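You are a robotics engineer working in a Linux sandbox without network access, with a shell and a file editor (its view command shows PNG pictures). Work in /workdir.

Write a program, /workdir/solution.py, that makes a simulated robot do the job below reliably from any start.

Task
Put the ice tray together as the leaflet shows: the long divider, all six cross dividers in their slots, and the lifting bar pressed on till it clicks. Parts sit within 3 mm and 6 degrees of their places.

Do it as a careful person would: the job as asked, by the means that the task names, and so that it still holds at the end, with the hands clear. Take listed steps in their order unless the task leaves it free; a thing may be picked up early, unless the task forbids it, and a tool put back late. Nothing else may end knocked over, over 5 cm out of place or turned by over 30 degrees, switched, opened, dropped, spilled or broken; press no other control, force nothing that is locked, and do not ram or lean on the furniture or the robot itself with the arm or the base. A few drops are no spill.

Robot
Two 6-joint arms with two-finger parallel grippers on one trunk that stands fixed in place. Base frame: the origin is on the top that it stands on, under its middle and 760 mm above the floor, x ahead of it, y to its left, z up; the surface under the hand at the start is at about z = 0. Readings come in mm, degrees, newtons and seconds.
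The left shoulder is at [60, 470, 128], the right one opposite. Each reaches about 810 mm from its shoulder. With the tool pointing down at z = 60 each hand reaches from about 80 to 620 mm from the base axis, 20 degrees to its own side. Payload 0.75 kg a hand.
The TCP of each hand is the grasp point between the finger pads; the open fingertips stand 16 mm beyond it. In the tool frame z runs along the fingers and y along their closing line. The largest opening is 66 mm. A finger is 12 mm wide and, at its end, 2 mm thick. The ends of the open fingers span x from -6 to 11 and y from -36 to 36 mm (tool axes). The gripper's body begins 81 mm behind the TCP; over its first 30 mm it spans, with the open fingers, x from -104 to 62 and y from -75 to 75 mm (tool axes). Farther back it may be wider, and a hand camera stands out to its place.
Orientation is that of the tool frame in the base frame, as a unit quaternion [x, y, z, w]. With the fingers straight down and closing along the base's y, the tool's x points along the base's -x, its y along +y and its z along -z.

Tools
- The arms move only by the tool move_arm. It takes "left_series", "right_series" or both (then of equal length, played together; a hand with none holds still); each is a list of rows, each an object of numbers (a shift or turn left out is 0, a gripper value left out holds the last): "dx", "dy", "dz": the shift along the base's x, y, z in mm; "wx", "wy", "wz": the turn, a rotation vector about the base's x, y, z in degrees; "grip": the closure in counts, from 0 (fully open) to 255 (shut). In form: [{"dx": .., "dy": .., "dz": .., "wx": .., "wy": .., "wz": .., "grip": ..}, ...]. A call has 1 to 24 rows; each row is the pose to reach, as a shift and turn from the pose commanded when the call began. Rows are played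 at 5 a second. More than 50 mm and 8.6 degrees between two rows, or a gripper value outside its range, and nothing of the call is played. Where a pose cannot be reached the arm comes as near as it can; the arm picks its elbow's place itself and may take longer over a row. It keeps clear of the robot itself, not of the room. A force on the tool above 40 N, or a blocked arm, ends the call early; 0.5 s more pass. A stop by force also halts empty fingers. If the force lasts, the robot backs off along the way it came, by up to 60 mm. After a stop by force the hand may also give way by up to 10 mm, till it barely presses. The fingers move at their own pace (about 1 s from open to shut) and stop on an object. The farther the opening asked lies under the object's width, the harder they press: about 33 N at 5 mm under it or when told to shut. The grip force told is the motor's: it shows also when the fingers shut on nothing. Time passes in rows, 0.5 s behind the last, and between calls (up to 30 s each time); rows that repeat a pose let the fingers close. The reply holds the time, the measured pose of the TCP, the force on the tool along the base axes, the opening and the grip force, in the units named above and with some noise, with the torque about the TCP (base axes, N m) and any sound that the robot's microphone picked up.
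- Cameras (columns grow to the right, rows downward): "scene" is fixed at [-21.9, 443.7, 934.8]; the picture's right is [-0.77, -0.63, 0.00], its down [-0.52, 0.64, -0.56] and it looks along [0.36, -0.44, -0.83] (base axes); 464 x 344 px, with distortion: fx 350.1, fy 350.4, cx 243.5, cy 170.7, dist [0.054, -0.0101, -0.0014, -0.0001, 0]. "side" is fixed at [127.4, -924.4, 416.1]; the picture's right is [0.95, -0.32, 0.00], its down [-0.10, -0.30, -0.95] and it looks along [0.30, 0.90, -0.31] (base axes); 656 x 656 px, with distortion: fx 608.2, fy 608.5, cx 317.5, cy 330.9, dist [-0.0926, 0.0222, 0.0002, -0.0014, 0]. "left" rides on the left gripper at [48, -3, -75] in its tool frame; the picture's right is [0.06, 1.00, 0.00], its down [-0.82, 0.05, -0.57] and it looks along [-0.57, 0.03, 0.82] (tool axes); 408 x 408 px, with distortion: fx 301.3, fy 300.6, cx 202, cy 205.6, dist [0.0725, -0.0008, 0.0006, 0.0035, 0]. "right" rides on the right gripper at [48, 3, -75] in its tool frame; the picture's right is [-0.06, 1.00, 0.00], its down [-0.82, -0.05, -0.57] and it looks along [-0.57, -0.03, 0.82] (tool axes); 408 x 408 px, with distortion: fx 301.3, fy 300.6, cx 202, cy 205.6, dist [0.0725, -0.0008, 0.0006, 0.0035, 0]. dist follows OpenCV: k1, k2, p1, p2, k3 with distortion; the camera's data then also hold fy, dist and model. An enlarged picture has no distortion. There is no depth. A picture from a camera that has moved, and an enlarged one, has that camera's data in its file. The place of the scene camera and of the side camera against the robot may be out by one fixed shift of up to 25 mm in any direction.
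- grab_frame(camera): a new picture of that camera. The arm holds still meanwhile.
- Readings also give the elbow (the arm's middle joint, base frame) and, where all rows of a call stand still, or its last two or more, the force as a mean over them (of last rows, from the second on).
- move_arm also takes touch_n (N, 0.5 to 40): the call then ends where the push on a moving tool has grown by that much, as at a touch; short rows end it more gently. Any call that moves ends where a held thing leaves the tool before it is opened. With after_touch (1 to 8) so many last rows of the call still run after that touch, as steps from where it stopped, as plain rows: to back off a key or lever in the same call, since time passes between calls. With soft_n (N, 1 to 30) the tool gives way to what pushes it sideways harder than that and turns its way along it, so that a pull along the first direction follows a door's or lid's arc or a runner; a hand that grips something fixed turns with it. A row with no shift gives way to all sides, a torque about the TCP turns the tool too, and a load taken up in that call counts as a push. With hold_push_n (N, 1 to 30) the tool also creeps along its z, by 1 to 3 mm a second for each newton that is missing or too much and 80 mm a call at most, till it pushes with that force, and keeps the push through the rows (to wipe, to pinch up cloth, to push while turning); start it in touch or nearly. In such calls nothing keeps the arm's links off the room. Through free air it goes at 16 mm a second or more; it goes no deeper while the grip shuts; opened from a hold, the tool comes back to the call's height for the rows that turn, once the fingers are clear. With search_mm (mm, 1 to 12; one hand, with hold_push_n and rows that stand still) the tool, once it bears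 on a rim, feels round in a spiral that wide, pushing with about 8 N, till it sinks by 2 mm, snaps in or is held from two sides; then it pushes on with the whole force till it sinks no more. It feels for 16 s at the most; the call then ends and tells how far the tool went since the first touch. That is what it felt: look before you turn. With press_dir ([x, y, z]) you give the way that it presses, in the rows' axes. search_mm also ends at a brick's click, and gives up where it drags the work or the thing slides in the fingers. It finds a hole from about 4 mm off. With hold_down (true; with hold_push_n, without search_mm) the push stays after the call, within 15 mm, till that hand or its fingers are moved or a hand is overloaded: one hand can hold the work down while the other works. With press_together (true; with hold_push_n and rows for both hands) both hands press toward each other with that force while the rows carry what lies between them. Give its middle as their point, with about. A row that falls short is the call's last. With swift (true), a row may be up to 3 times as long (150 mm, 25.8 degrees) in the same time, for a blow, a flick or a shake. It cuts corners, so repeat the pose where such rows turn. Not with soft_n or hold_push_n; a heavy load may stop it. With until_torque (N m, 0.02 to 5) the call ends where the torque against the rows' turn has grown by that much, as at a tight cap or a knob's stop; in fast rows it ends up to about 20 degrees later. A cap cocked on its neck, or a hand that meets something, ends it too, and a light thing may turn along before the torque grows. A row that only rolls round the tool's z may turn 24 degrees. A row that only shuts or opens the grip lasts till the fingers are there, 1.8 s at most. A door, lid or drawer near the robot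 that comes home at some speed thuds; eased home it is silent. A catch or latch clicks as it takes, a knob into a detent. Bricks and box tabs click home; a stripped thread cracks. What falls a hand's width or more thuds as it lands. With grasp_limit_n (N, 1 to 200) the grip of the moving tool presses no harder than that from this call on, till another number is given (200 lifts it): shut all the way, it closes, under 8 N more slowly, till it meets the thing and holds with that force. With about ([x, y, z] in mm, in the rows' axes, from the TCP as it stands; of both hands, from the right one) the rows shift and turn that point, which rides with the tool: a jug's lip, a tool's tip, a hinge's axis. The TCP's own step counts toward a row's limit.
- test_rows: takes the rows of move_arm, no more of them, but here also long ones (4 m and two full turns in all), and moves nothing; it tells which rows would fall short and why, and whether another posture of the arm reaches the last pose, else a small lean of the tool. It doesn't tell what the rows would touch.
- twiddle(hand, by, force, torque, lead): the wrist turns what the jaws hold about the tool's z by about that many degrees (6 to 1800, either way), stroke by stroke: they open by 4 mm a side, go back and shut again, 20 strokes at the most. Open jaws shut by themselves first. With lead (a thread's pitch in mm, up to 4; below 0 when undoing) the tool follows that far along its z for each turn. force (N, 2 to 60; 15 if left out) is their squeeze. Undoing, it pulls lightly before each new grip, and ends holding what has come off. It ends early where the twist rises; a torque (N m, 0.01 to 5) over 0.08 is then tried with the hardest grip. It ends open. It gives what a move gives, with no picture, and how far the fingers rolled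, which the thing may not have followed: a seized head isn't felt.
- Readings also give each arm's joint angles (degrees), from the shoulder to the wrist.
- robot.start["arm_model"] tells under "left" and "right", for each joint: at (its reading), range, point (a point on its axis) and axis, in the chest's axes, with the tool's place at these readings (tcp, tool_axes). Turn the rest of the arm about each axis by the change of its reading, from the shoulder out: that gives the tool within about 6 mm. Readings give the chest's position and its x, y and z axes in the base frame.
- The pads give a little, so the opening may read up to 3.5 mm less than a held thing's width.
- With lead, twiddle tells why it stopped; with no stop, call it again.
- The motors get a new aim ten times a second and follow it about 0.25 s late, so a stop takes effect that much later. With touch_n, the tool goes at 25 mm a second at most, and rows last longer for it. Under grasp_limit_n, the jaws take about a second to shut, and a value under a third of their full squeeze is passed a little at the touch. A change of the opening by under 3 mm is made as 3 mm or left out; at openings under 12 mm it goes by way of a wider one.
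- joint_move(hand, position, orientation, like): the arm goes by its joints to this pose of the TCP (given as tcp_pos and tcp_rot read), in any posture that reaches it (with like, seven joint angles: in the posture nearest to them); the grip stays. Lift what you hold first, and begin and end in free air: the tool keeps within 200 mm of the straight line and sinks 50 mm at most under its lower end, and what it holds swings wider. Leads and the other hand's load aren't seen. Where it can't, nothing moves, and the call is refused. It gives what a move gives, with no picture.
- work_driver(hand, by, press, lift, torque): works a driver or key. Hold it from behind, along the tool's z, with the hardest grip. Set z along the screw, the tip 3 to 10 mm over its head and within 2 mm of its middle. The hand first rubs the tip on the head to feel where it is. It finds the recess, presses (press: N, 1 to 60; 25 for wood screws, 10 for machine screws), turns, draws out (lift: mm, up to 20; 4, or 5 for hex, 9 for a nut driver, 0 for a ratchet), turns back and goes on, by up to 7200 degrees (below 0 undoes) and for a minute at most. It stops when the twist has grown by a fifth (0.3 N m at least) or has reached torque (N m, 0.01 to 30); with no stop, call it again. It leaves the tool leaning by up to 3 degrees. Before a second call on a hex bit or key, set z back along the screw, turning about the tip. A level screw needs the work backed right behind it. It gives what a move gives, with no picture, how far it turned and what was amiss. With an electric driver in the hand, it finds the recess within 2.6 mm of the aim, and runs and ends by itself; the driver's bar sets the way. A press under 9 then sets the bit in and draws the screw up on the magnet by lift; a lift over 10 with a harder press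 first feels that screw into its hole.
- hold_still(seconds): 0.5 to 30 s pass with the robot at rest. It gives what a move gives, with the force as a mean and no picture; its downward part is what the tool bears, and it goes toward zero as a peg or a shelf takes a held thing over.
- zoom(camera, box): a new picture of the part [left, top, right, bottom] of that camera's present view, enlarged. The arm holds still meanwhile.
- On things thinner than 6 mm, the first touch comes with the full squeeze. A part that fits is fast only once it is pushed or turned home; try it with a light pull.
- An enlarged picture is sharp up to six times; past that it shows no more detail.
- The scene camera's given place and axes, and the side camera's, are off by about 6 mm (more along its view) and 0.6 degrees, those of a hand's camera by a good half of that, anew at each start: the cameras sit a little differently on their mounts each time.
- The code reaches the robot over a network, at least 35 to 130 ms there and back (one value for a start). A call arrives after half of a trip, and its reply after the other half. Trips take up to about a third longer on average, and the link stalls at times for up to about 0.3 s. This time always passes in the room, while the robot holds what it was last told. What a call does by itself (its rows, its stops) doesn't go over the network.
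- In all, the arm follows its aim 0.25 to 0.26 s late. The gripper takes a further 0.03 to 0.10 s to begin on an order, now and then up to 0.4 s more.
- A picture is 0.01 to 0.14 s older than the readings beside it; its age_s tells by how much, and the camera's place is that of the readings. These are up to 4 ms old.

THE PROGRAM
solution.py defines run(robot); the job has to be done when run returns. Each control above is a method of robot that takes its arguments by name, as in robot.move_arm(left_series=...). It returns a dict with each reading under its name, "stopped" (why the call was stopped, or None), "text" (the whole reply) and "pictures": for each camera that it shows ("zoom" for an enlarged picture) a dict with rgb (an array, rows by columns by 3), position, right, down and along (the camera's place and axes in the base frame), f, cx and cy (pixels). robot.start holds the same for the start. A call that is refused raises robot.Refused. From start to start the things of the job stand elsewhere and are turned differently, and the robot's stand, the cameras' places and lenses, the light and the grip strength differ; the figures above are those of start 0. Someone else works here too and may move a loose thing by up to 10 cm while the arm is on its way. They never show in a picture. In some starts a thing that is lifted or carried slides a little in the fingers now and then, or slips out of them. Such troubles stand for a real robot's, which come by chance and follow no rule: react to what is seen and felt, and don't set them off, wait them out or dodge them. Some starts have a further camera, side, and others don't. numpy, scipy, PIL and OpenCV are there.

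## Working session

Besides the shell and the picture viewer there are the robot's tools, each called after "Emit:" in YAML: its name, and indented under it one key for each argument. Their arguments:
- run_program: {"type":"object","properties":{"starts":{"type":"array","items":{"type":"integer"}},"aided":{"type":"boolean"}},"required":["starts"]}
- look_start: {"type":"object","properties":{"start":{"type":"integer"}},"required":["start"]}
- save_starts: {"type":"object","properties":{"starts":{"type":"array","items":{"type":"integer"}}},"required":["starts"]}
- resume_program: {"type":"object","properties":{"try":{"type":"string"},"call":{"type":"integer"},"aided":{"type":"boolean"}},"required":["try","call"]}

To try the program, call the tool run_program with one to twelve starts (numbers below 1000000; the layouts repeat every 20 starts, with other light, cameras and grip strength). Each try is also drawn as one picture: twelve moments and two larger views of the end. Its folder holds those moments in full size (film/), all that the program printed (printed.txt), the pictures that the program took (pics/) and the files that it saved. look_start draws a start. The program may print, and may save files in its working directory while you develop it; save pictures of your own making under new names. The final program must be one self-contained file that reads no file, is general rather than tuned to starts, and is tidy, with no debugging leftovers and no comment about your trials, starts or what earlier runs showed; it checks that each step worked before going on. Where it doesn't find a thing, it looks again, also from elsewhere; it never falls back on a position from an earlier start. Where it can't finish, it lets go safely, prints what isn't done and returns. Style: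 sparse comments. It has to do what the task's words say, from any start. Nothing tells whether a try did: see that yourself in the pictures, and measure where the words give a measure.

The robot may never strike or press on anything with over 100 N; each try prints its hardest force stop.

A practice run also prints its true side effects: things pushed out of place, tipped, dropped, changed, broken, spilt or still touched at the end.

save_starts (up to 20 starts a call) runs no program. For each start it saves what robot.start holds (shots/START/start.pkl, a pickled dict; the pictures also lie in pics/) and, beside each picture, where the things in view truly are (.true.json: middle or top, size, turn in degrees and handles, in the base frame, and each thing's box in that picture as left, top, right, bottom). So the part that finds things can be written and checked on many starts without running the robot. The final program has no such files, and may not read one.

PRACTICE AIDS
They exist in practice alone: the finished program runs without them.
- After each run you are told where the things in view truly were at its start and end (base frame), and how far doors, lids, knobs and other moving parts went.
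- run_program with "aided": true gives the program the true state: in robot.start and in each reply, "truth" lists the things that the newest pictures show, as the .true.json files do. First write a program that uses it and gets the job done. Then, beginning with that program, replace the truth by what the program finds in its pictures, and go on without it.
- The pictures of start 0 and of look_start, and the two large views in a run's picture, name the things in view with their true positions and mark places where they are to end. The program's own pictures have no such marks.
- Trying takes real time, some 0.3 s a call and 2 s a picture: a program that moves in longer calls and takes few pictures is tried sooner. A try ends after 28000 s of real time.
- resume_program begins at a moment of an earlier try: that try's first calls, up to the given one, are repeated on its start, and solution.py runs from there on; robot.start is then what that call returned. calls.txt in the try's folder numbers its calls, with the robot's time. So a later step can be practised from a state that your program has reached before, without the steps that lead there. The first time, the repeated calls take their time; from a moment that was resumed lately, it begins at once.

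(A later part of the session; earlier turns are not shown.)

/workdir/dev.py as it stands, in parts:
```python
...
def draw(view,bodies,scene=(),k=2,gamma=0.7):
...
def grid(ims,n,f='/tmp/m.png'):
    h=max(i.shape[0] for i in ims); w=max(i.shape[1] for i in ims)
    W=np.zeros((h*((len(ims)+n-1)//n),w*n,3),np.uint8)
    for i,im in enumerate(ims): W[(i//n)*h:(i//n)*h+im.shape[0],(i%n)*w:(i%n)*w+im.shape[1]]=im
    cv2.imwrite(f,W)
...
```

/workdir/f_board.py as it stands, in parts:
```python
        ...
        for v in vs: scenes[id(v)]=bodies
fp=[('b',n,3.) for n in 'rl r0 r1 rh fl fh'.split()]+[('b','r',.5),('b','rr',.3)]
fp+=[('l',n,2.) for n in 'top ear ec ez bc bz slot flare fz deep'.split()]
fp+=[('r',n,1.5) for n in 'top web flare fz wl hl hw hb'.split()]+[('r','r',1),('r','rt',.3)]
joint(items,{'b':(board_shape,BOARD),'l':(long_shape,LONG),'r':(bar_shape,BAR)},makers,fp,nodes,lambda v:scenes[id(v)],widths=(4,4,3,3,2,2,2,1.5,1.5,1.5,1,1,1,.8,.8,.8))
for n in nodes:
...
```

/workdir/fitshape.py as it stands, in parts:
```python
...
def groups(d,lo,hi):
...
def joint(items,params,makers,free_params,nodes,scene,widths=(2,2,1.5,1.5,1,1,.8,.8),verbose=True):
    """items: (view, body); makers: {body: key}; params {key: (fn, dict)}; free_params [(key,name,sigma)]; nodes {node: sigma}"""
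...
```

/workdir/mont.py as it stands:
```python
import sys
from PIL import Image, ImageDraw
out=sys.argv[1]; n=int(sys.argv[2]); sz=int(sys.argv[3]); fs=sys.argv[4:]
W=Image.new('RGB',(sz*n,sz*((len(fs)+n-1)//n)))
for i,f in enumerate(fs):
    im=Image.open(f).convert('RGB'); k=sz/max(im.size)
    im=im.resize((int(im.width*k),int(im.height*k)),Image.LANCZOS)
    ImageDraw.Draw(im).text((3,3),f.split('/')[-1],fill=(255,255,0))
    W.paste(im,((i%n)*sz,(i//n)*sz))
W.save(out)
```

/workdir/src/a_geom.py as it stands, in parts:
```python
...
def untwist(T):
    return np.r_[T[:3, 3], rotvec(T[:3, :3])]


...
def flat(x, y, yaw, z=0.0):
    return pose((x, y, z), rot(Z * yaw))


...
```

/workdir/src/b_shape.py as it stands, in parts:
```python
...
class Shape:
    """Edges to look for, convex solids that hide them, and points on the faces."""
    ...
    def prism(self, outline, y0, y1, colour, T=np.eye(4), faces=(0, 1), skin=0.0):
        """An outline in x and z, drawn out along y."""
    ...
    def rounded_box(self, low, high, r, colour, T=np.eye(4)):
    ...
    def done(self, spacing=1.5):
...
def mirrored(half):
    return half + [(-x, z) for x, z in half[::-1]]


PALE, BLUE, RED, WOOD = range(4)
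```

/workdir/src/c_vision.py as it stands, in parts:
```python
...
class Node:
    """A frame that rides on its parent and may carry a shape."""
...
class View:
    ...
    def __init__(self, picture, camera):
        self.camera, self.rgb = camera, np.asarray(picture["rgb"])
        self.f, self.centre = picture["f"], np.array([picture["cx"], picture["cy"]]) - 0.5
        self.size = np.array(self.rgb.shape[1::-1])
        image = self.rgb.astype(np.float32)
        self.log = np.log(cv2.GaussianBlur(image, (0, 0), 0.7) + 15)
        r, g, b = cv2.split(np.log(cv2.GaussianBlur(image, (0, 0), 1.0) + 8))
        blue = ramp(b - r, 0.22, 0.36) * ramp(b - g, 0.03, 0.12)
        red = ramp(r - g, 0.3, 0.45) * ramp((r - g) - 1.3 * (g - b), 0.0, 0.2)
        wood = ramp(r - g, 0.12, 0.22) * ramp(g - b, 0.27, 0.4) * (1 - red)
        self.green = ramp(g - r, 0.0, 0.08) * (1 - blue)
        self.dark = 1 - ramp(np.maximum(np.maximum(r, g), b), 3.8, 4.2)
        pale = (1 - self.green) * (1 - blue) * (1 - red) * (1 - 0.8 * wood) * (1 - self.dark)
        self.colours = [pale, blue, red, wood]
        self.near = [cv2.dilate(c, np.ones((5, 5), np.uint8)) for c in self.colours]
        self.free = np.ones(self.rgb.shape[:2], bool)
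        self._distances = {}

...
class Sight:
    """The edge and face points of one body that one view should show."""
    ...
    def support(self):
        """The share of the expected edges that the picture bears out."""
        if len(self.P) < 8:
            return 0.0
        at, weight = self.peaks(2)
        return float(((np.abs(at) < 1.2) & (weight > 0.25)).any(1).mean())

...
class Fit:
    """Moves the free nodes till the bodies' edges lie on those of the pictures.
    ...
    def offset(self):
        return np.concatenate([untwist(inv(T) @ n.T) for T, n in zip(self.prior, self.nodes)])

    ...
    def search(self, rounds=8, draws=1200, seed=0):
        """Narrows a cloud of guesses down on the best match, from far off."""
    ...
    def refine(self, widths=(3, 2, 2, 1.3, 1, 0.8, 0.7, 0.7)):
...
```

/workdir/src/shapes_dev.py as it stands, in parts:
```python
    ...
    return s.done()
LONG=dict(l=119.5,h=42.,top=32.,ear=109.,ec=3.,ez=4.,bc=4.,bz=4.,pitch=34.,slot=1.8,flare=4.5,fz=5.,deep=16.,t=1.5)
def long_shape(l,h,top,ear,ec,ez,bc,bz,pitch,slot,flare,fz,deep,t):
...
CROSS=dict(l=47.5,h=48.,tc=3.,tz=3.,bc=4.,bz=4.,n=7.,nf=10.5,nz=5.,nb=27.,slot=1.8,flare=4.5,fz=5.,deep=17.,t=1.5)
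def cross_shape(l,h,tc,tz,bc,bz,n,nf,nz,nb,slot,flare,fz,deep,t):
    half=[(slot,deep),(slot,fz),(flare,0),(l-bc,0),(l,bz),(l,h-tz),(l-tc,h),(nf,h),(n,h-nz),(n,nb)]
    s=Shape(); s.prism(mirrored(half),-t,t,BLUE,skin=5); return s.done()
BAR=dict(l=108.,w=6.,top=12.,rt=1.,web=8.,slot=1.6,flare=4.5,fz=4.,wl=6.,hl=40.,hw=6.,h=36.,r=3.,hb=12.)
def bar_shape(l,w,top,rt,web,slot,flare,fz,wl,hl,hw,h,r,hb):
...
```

View /tmp/m.png

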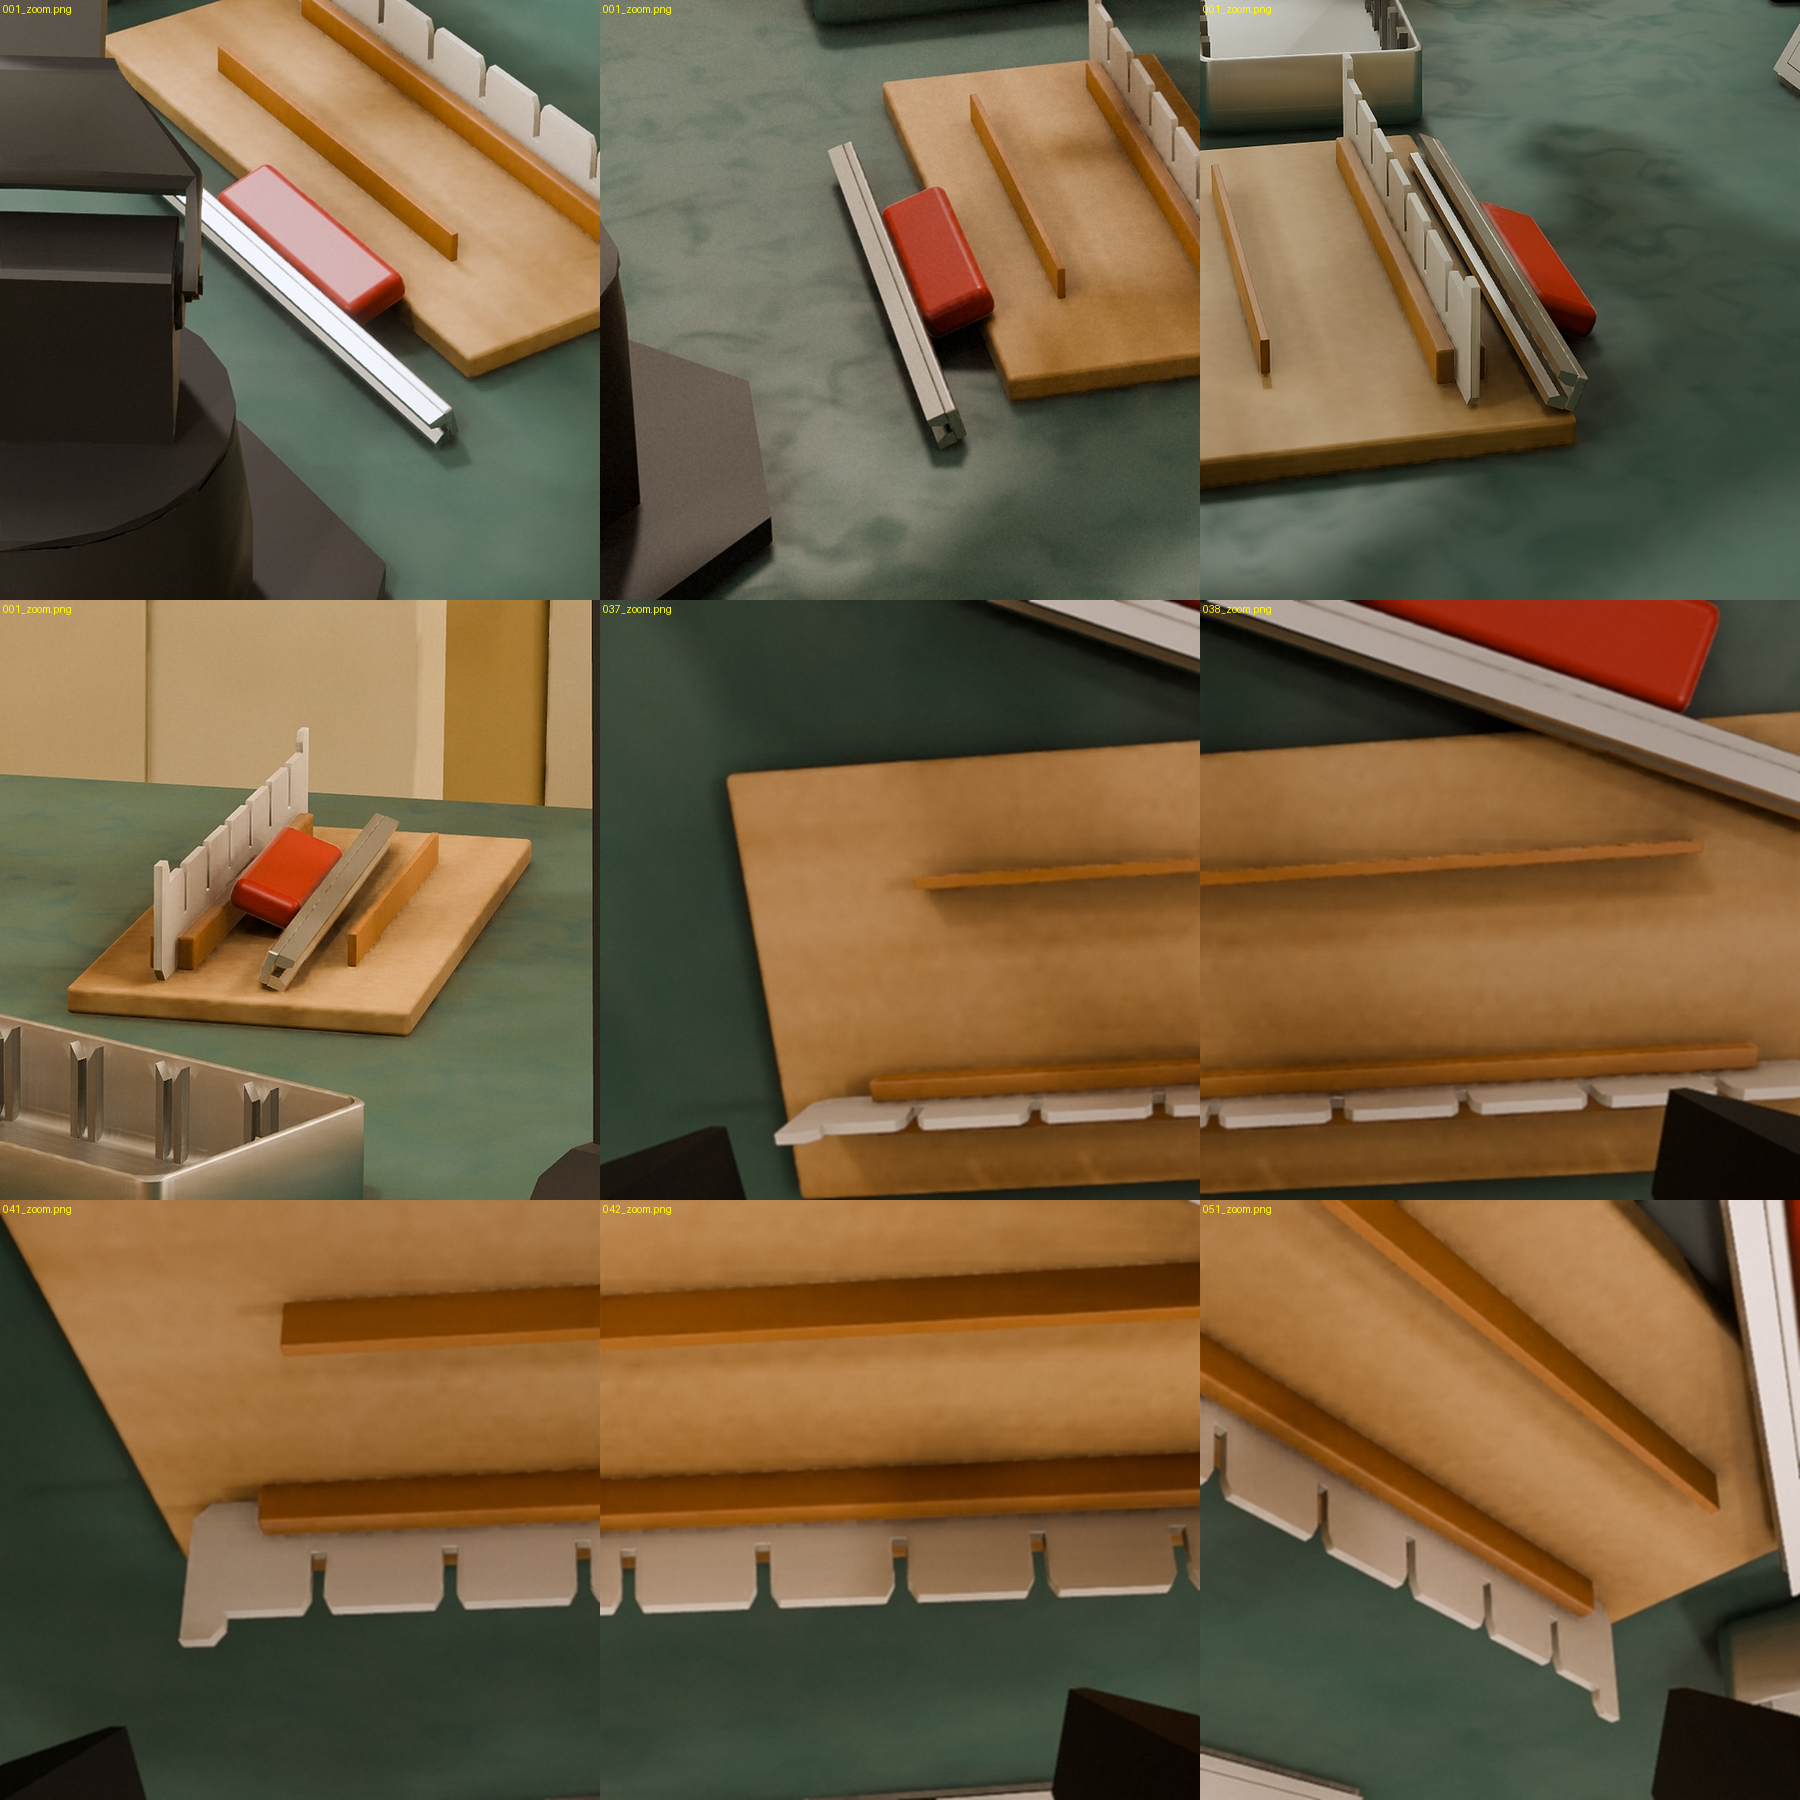

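```bash
cd /workdir; python - <<'EOF'
import cv2,numpy as np
ims=[]
for s,(x,y) in ((1,(485,465)),(3,(378,465)),(9,(402,428)),(10,(85,405))):
    im=cv2.imread(f'runs/004_start{s}/pics/001_zoom.png')
    c=im[y-45:y+45,x-45:x+45]; c=(255*(c/255.)**.75).astype(np.uint8)
    ims.append(cv2.resize(c,None,fx=7,fy=7,interpolation=cv2.INTER_CUBIC))
cv2.imwrite('/tmp/m.png',np.vstack([np.hstack(ims[:2]),np.hstack(ims[2:])]))
EOF
```

```text
(no output)
```

View /tmp/m.png

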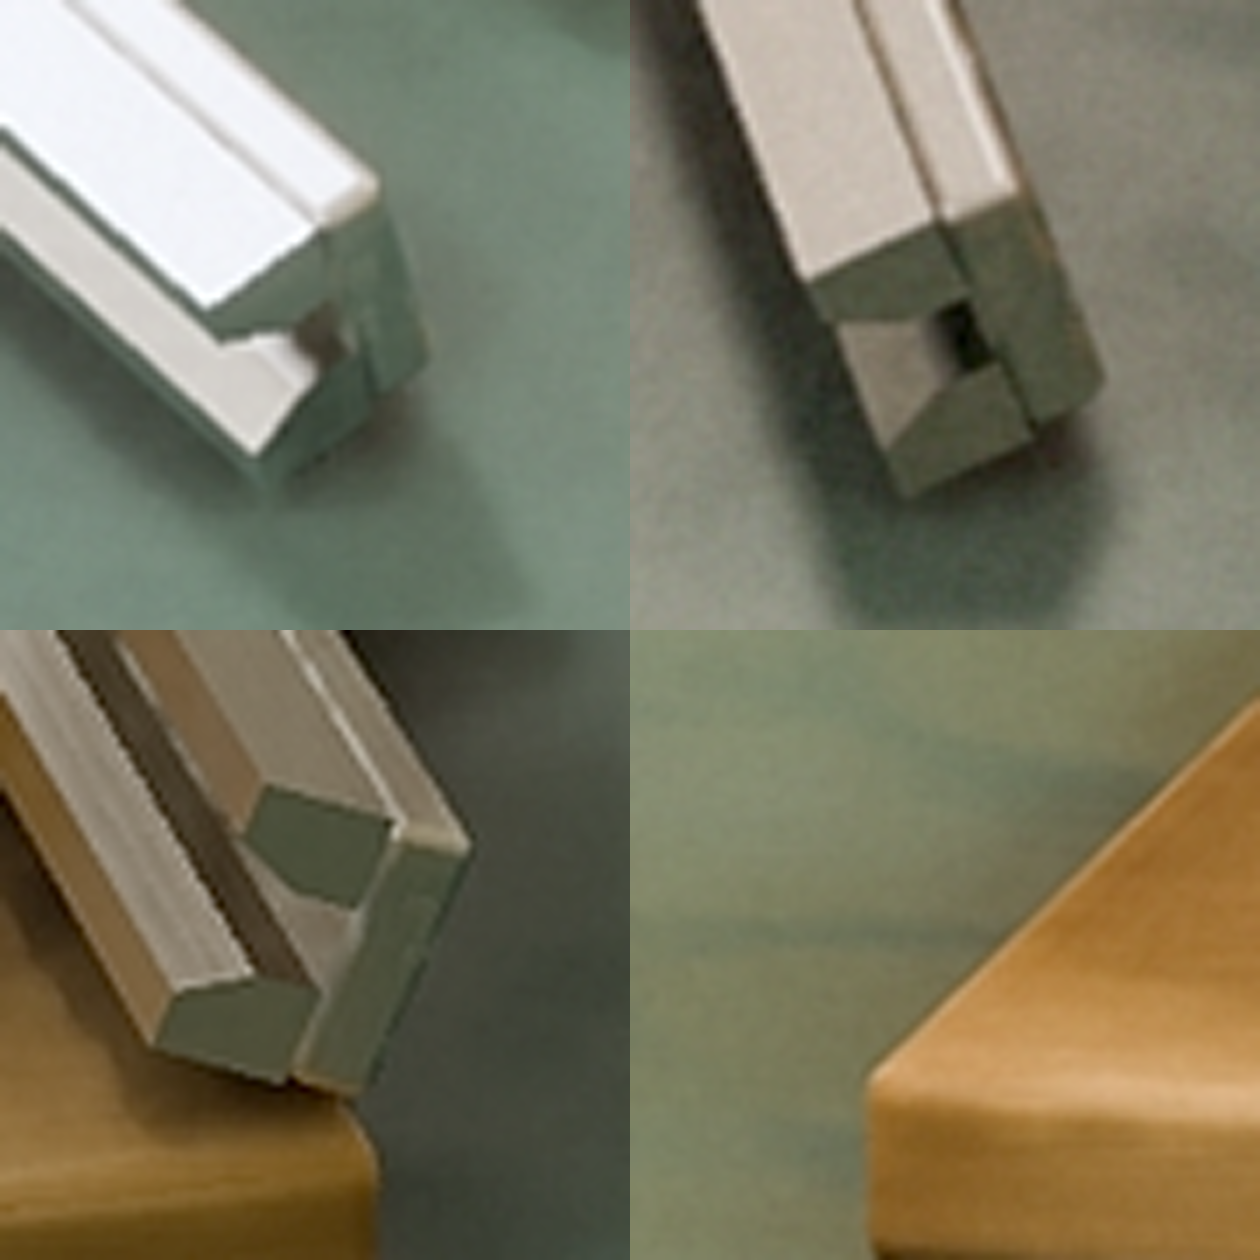

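```bash
cd /workdir; python - <<'EOF'
s=open('src/b_shape.py').read()
s=s.replace("PALE, BLUE, RED, WOOD = range(4)","PALE, BLUE, RED, WOOD, ANY = range(5)")
open('src/b_shape.py','w').write(s)
s=open('src/c_vision.py').read()
s=s.replace("self.colours = [pale, blue, red, wood]","self.colours = [pale, blue, red, wood, 1 - self.dark]")
open('src/c_vision.py','w').write(s)
s=open('src/shapes_dev.py').read()
i=s.index("BAR=dict")
s=s[:i]+'''BAR=dict(l=108.,w=6.,top=10.,web=6.,slot=1.7,flare=3.7,fz=3.5,hl=40.,hw=6.,h=36.,r=3.,hb=10.)
def bar_shape(l,w,top,web,slot,flare,fz,hl,hw,h,r,hb):
    s=Shape()
    s.prism(mirrored([(slot,web),(slot,fz),(flare,0),(w,0),(w,top)]),-l,l,ANY,flat(0,0,90))
    s.rounded_box((-hl,-hw,hb),(hl,hw,h),r,RED)
    for x in np.arange(-35,36,5.):
        s.skin+=[(x,y,z,RED) for y in (-hw,hw) for z in (15,20,26,32)]+[(x,y,h,RED) for y in (-2,2)]
    return s.done()
def block(x0,x1,z0,z1): return [(x0,z0),(x1,z0),(x1,z1),(x0,z1)]
RACK=dict(l=120.,w=60.,h=10.,r=1.9,pitch=38.,rl=42.,r0=1.9,r1=7.9,rh=22.)
def rack_shape(l,w,h,r,pitch,rl,r0,r1,rh):
    s=Shape(); s.rounded_box((-l,-w,0),(l,w,h),r,WOOD)
    for x in (np.arange(6)-2.5)*pitch:
        s.prism(block(x+r0,x+r1,h,rh),-rl,rl,WOOD); s.prism(block(x-r1,x-r0,h,rh),-rl,rl,WOOD)
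    return s.done(2.5)
BOARD=dict(l=130.,w=60.,h=10.,r=1.9,y=30.,rl=90.,r0=1.9,r1=7.9,rh=22.,fl=72.,ft=1.4,fh=22.)
def board_shape(l,w,h,r,y,rl,r0,r1,rh,fl,ft,fh):
    s=Shape(); s.rounded_box((-l,-w,0),(l,w,h),r,WOOD)
    s.prism(block(-rl,rl,h,rh),y+r0,y+r1,WOOD); s.prism(block(-rl,rl,h,rh),y-r1,y-r0,WOOD)
    s.prism(block(-fl,fl,h,fh),-y-ft,-y+ft,WOOD)
    return s.done(2.5)
'''
s=s.replace("LONG=dict(l=119.5,h=42.,top=32.,ear=109.,ec=3.,ez=4.,bc=4.,bz=4.,pitch=34.,slot=1.8,flare=4.5,fz=5.,deep=16.,t=1.5)","LONG=dict(l=119.5,h=42.,top=34.,ear=108.2,ec=2.5,ez=4.5,bc=4.2,bz=4.5,pitch=34.,slot=1.75,flare=3.5,fz=4.4,deep=16.8,t=1.5)")
open('src/shapes_dev.py','w').write(s)
s=open('f_board.py').read()
s=s.replace("'rl r0 r1 rh fl fh'.split()]+[('b','r',.5),('b','rr',.3)]","'rl r0 r1 rh fl fh ft'.split()]+[('b','r',.5)]")
s=s.replace("'top web flare fz wl hl hw hb'.split()]+[('r','r',1),('r','rt',.3)]","'top w hl hw hb'.split()]+[('r','r',.3)]")
s=s.replace("widths=(4,4,3,3,2,2,2,1.5,1.5,1.5,1,1,1,.8,.8,.8))","widths=(2,2,1.5,1.5,1.5,1,1,1,.8,.8,.8,.8))")
s=s.replace("        items+=","        if sup[0]<.7: continue\n        items+=")
open('f_board.py','w').write(s)
EOF
python f_board.py
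cat > f_rack.py <<'EOF'
exec(open('fitshape.py').read())
items=[];nodes={};makers={};G=[];scenes={}
for d,T in (('runs/008_start17/pics',flat(308,260,-90)),('runs/008_start2/pics',flat(308,260,-90))):
    rack=Node(T,None,rack_shape(**RACK)); makers[rack]='k'; bodies=[rack]; cs=cross_shape(**CROSS)
    for x in (np.arange(6)-2.5)*38:
        c=Node(flat(x,0,90,10),rack,cs); makers[c]='c'; bodies.append(c); nodes[c]=[1,.3,.05,1.5,.05,.3]
    for vs in groups(d,13,19):
        tool=vs[0].camera.parent
        F=Fit([(vs[0],b) for b in bodies],{tool:[7,7,7,3,3,3]},bodies).search(); F.refine()
        F2=Fit([(v,b) for v in vs for b in bodies],{tool:[3,3,3,1,1,1]},bodies).refine()
        sup=[Sight(vs[0],b,bodies).support() for b in bodies]
        print(F.offset(),np.round(sup,2))
        G.append((vs,bodies))
        if np.mean(sup)<.6: continue
        items+=[(v,b) for v in vs for b in bodies]; nodes[tool]=[5,5,5,3,3,3]
        for v in vs: scenes[id(v)]=bodies
fp=[('k',n,3.) for n in 'rl r0 r1 rh'.split()]+[('k','r',.5)]
fp+=[('c',n,2.) for n in 'l h tc tz bc bz n nf nz nb slot deep'.split()]
joint(items,{'k':(rack_shape,RACK),'c':(cross_shape,CROSS)},makers,fp,nodes,lambda v:scenes[id(v)],widths=(3,3,2,2,1.5,1.5,1,1,.8,.8,.8))
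for n in nodes:
    if n.shape is not None: print(untwist(n.T))
grid([draw(G[i][0][j],G[i][1],G[i][1]) for i,j in ((1,1),(2,1),(3,1),(4,2))],2,'/tmp/m2.png')
EOF
python f_rack.py
```

```text
[ 4.88 -3.59  6.95  0.29  3.28 -3.3 ] [0.98 0.87 0.58]
[ 0.34 -5.83  5.07  0.08  2.55 -3.85] [0.95 0.93 0.72]
[ 2.07 -4.24  4.06  0.35  2.38 -4.15] [0.95 0.92 0.74]
[ 3.55 -3.69  5.63  0.34  2.93 -3.82] [0.9  0.89 0.77]
[-4.41  0.01  4.36  1.89 -1.23 -0.75] [0.94 0.85]
[-8.01  4.58 15.37 -0.24 -2.02 -1.17] [0.81 0.9 ]
[-14.19   2.71   6.48   0.07  -2.36  -0.72] [0.78 0.89]
[-22.71   2.69  -0.34  -0.3   -7.06   0.26] [0.56 0.64]
2 support 0.826
2 support 0.828
1.5 support 0.821
1.5 support 0.845
1.5 support 0.849
1 support 0.85
1 support 0.874
1 support 0.894
0.8 support 0.898
0.8 support 0.901
0.8 support 0.901
0.8 support 0.902
b.rl=90.30(0.09) b.r0=1.81(0.04) b.r1=7.69(0.03) b.rh=20.69(0.04) b.fl=71.90(0.15) b.fh=21.24(0.06) b.ft=1.42(0.02) b.r=1.54(0.07) l.top=33.86(0.04) l.ear=108.17(0.07) l.ec=2.45(0.15) l.ez=4.67(0.19) l.bc=4.95(0.29) l.bz=4.76(0.28) l.slot=1.74(0.01) l.flare=3.40(0.03) l.fz=4.04(0.09) l.deep=16.87(0.06) r.top=9.64(0.04) r.w=6.06(0.02) r.hl=40.05(0.07) r.hw=5.49(0.07) r.hb=9.90(0.11) r.r=3.36(0.17)
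[-0.05 30.05  9.99  0.7  -0.02 -0.02]
[ -0.11 -30.05  15.82   1.44  -0.01   0.01]
[-0.01 30.15  9.94  0.63 -0.01  0.01]
[ 5.97  2.78 -7.09  2.32  1.4  -2.33] [0.8  0.45 0.16 0.22 0.47 0.61 0.63]
[ 9.18  2.76 -1.24  2.26  3.   -2.36] [0.78 0.53 0.54 0.46 0.55 0.73 0.8 ]
[ 6.13  7.55  2.74  0.6   3.87 -1.33] [0.79 0.8  0.77 0.76 0.67 0.74 0.72]
[-0.03  7.95 -0.22 -0.73  3.38 -1.04] [0.78 0.82 0.89 0.84 0.81 0.7  0.58]
[ 4.89 -0.9  -3.28  2.03  1.13 -3.89] [0.76 0.72 0.79 0.81 0.85 0.85 0.9 ]
[ 2.84  3.69 -3.66 -0.83  0.11 -4.1 ] [0.88 0.66 0.74 0.55 0.76 0.87 0.91]
[ 4.06  2.78  6.1  -1.98  3.47 -0.4 ] [0.92 0.44 0.   0.   0.06 0.31 0.44]
[ 0.51  6.08  4.89 -2.35  1.   -0.16] [0.88 0.48 0.38 0.15 0.22 0.55 0.6 ]
[-1.47  3.71  0.88 -1.68 -0.87 -2.01] [0.89 0.84 0.79 0.77 0.69 0.58 0.41]
[ 3.38  1.06  0.21 -0.48 -0.94 -3.42] [0.82 0.97 0.98 0.89 0.88 0.59 0.44]
[ 5.75  4.25  5.11 -0.38  2.23  1.49] [0.87 0.6  0.61 0.76 0.87 0.87 0.94]
[ 3.54 -1.19  4.06  3.34  1.56  0.2 ] [0.89 0.51 0.59 0.49 0.72 0.94 0.94]
3 support 0.669
3 support 0.635
2 support 0.571
2 support 0.613
1.5 support 0.639
1.5 support 0.685
1 support 0.701
1 support 0.726
0.8 support 0.731
0.8 support 0.735
0.8 support 0.739
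k.rl=44.49(0.03) k.r0=2.13(0.02) k.r1=7.73(0.01) k.rh=21.01(0.03) k.r=1.86(0.07) c.l=47.19(0.02) c.h=47.43(0.04) c.tc=2.53(0.05) c.tz=3.31(0.07) c.bc=4.50(0.26) c.bz=4.72(0.16) c.n=7.50(0.01) c.nf=10.29(0.03) c.nz=4.89(0.07) c.nb=26.54(0.04) c.slot=1.94(0.03) c.deep=17.30(0.09)
[-94.87  -0.     9.96   0.06   0.04  90.08]
[-57.01   0.02  10.05   0.08   0.09  90.03]
[-19.31   0.    10.05   0.26   0.28  90.12]
[19.03  0.04 10.04 -0.09 -0.07 90.07]
[57.02  0.08 10.   -0.07 -0.06 90.05]
[95.03  0.18  9.98 -0.16 -0.13 90.08]
[-94.96  -0.04   9.96   0.05   0.04  90.03]
[-56.93   0.     9.99  -0.05  -0.06  90.02]
[-19.03   0.02   9.99   0.04   0.02  90.04]
[19.05  0.   10.01 -0.08 -0.09 90.05]
[56.99  0.03 10.01 -0.05 -0.04 90.04]
[95.    0.05  9.98 -0.11 -0.12 90.03]
```

View /tmp/m2.png

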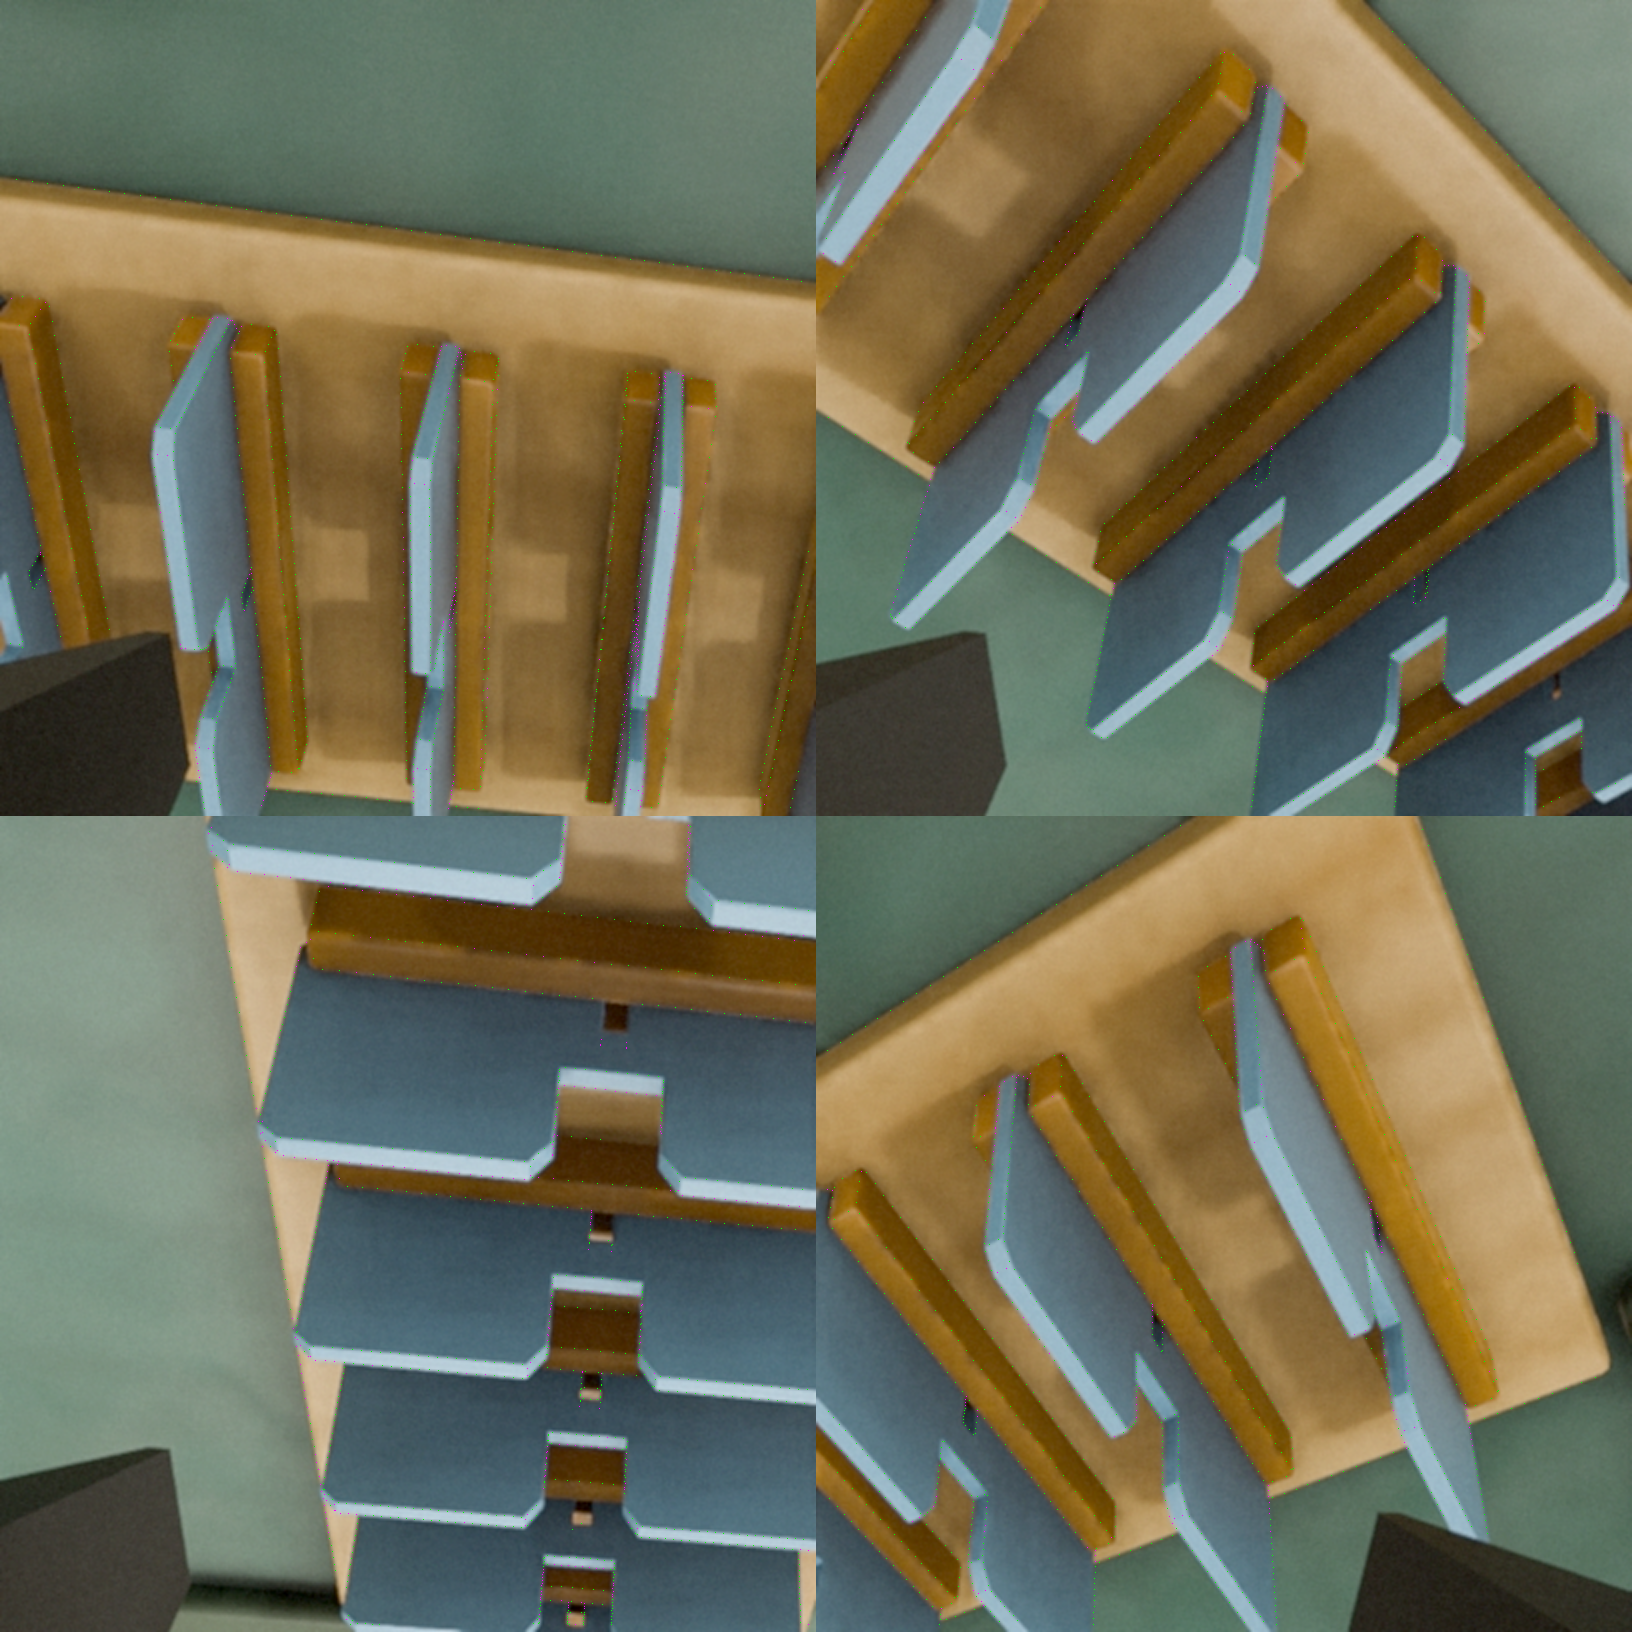

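```bash
cd /workdir; python mont.py /tmp/m.png 8 225 $(for i in $(seq 0 39); do echo shots/$i/pics/000_left.png; done) $(for i in $(seq 0 15); do echo shots/$i/pics/000_right.png; done)
```

```text
(no output)
```

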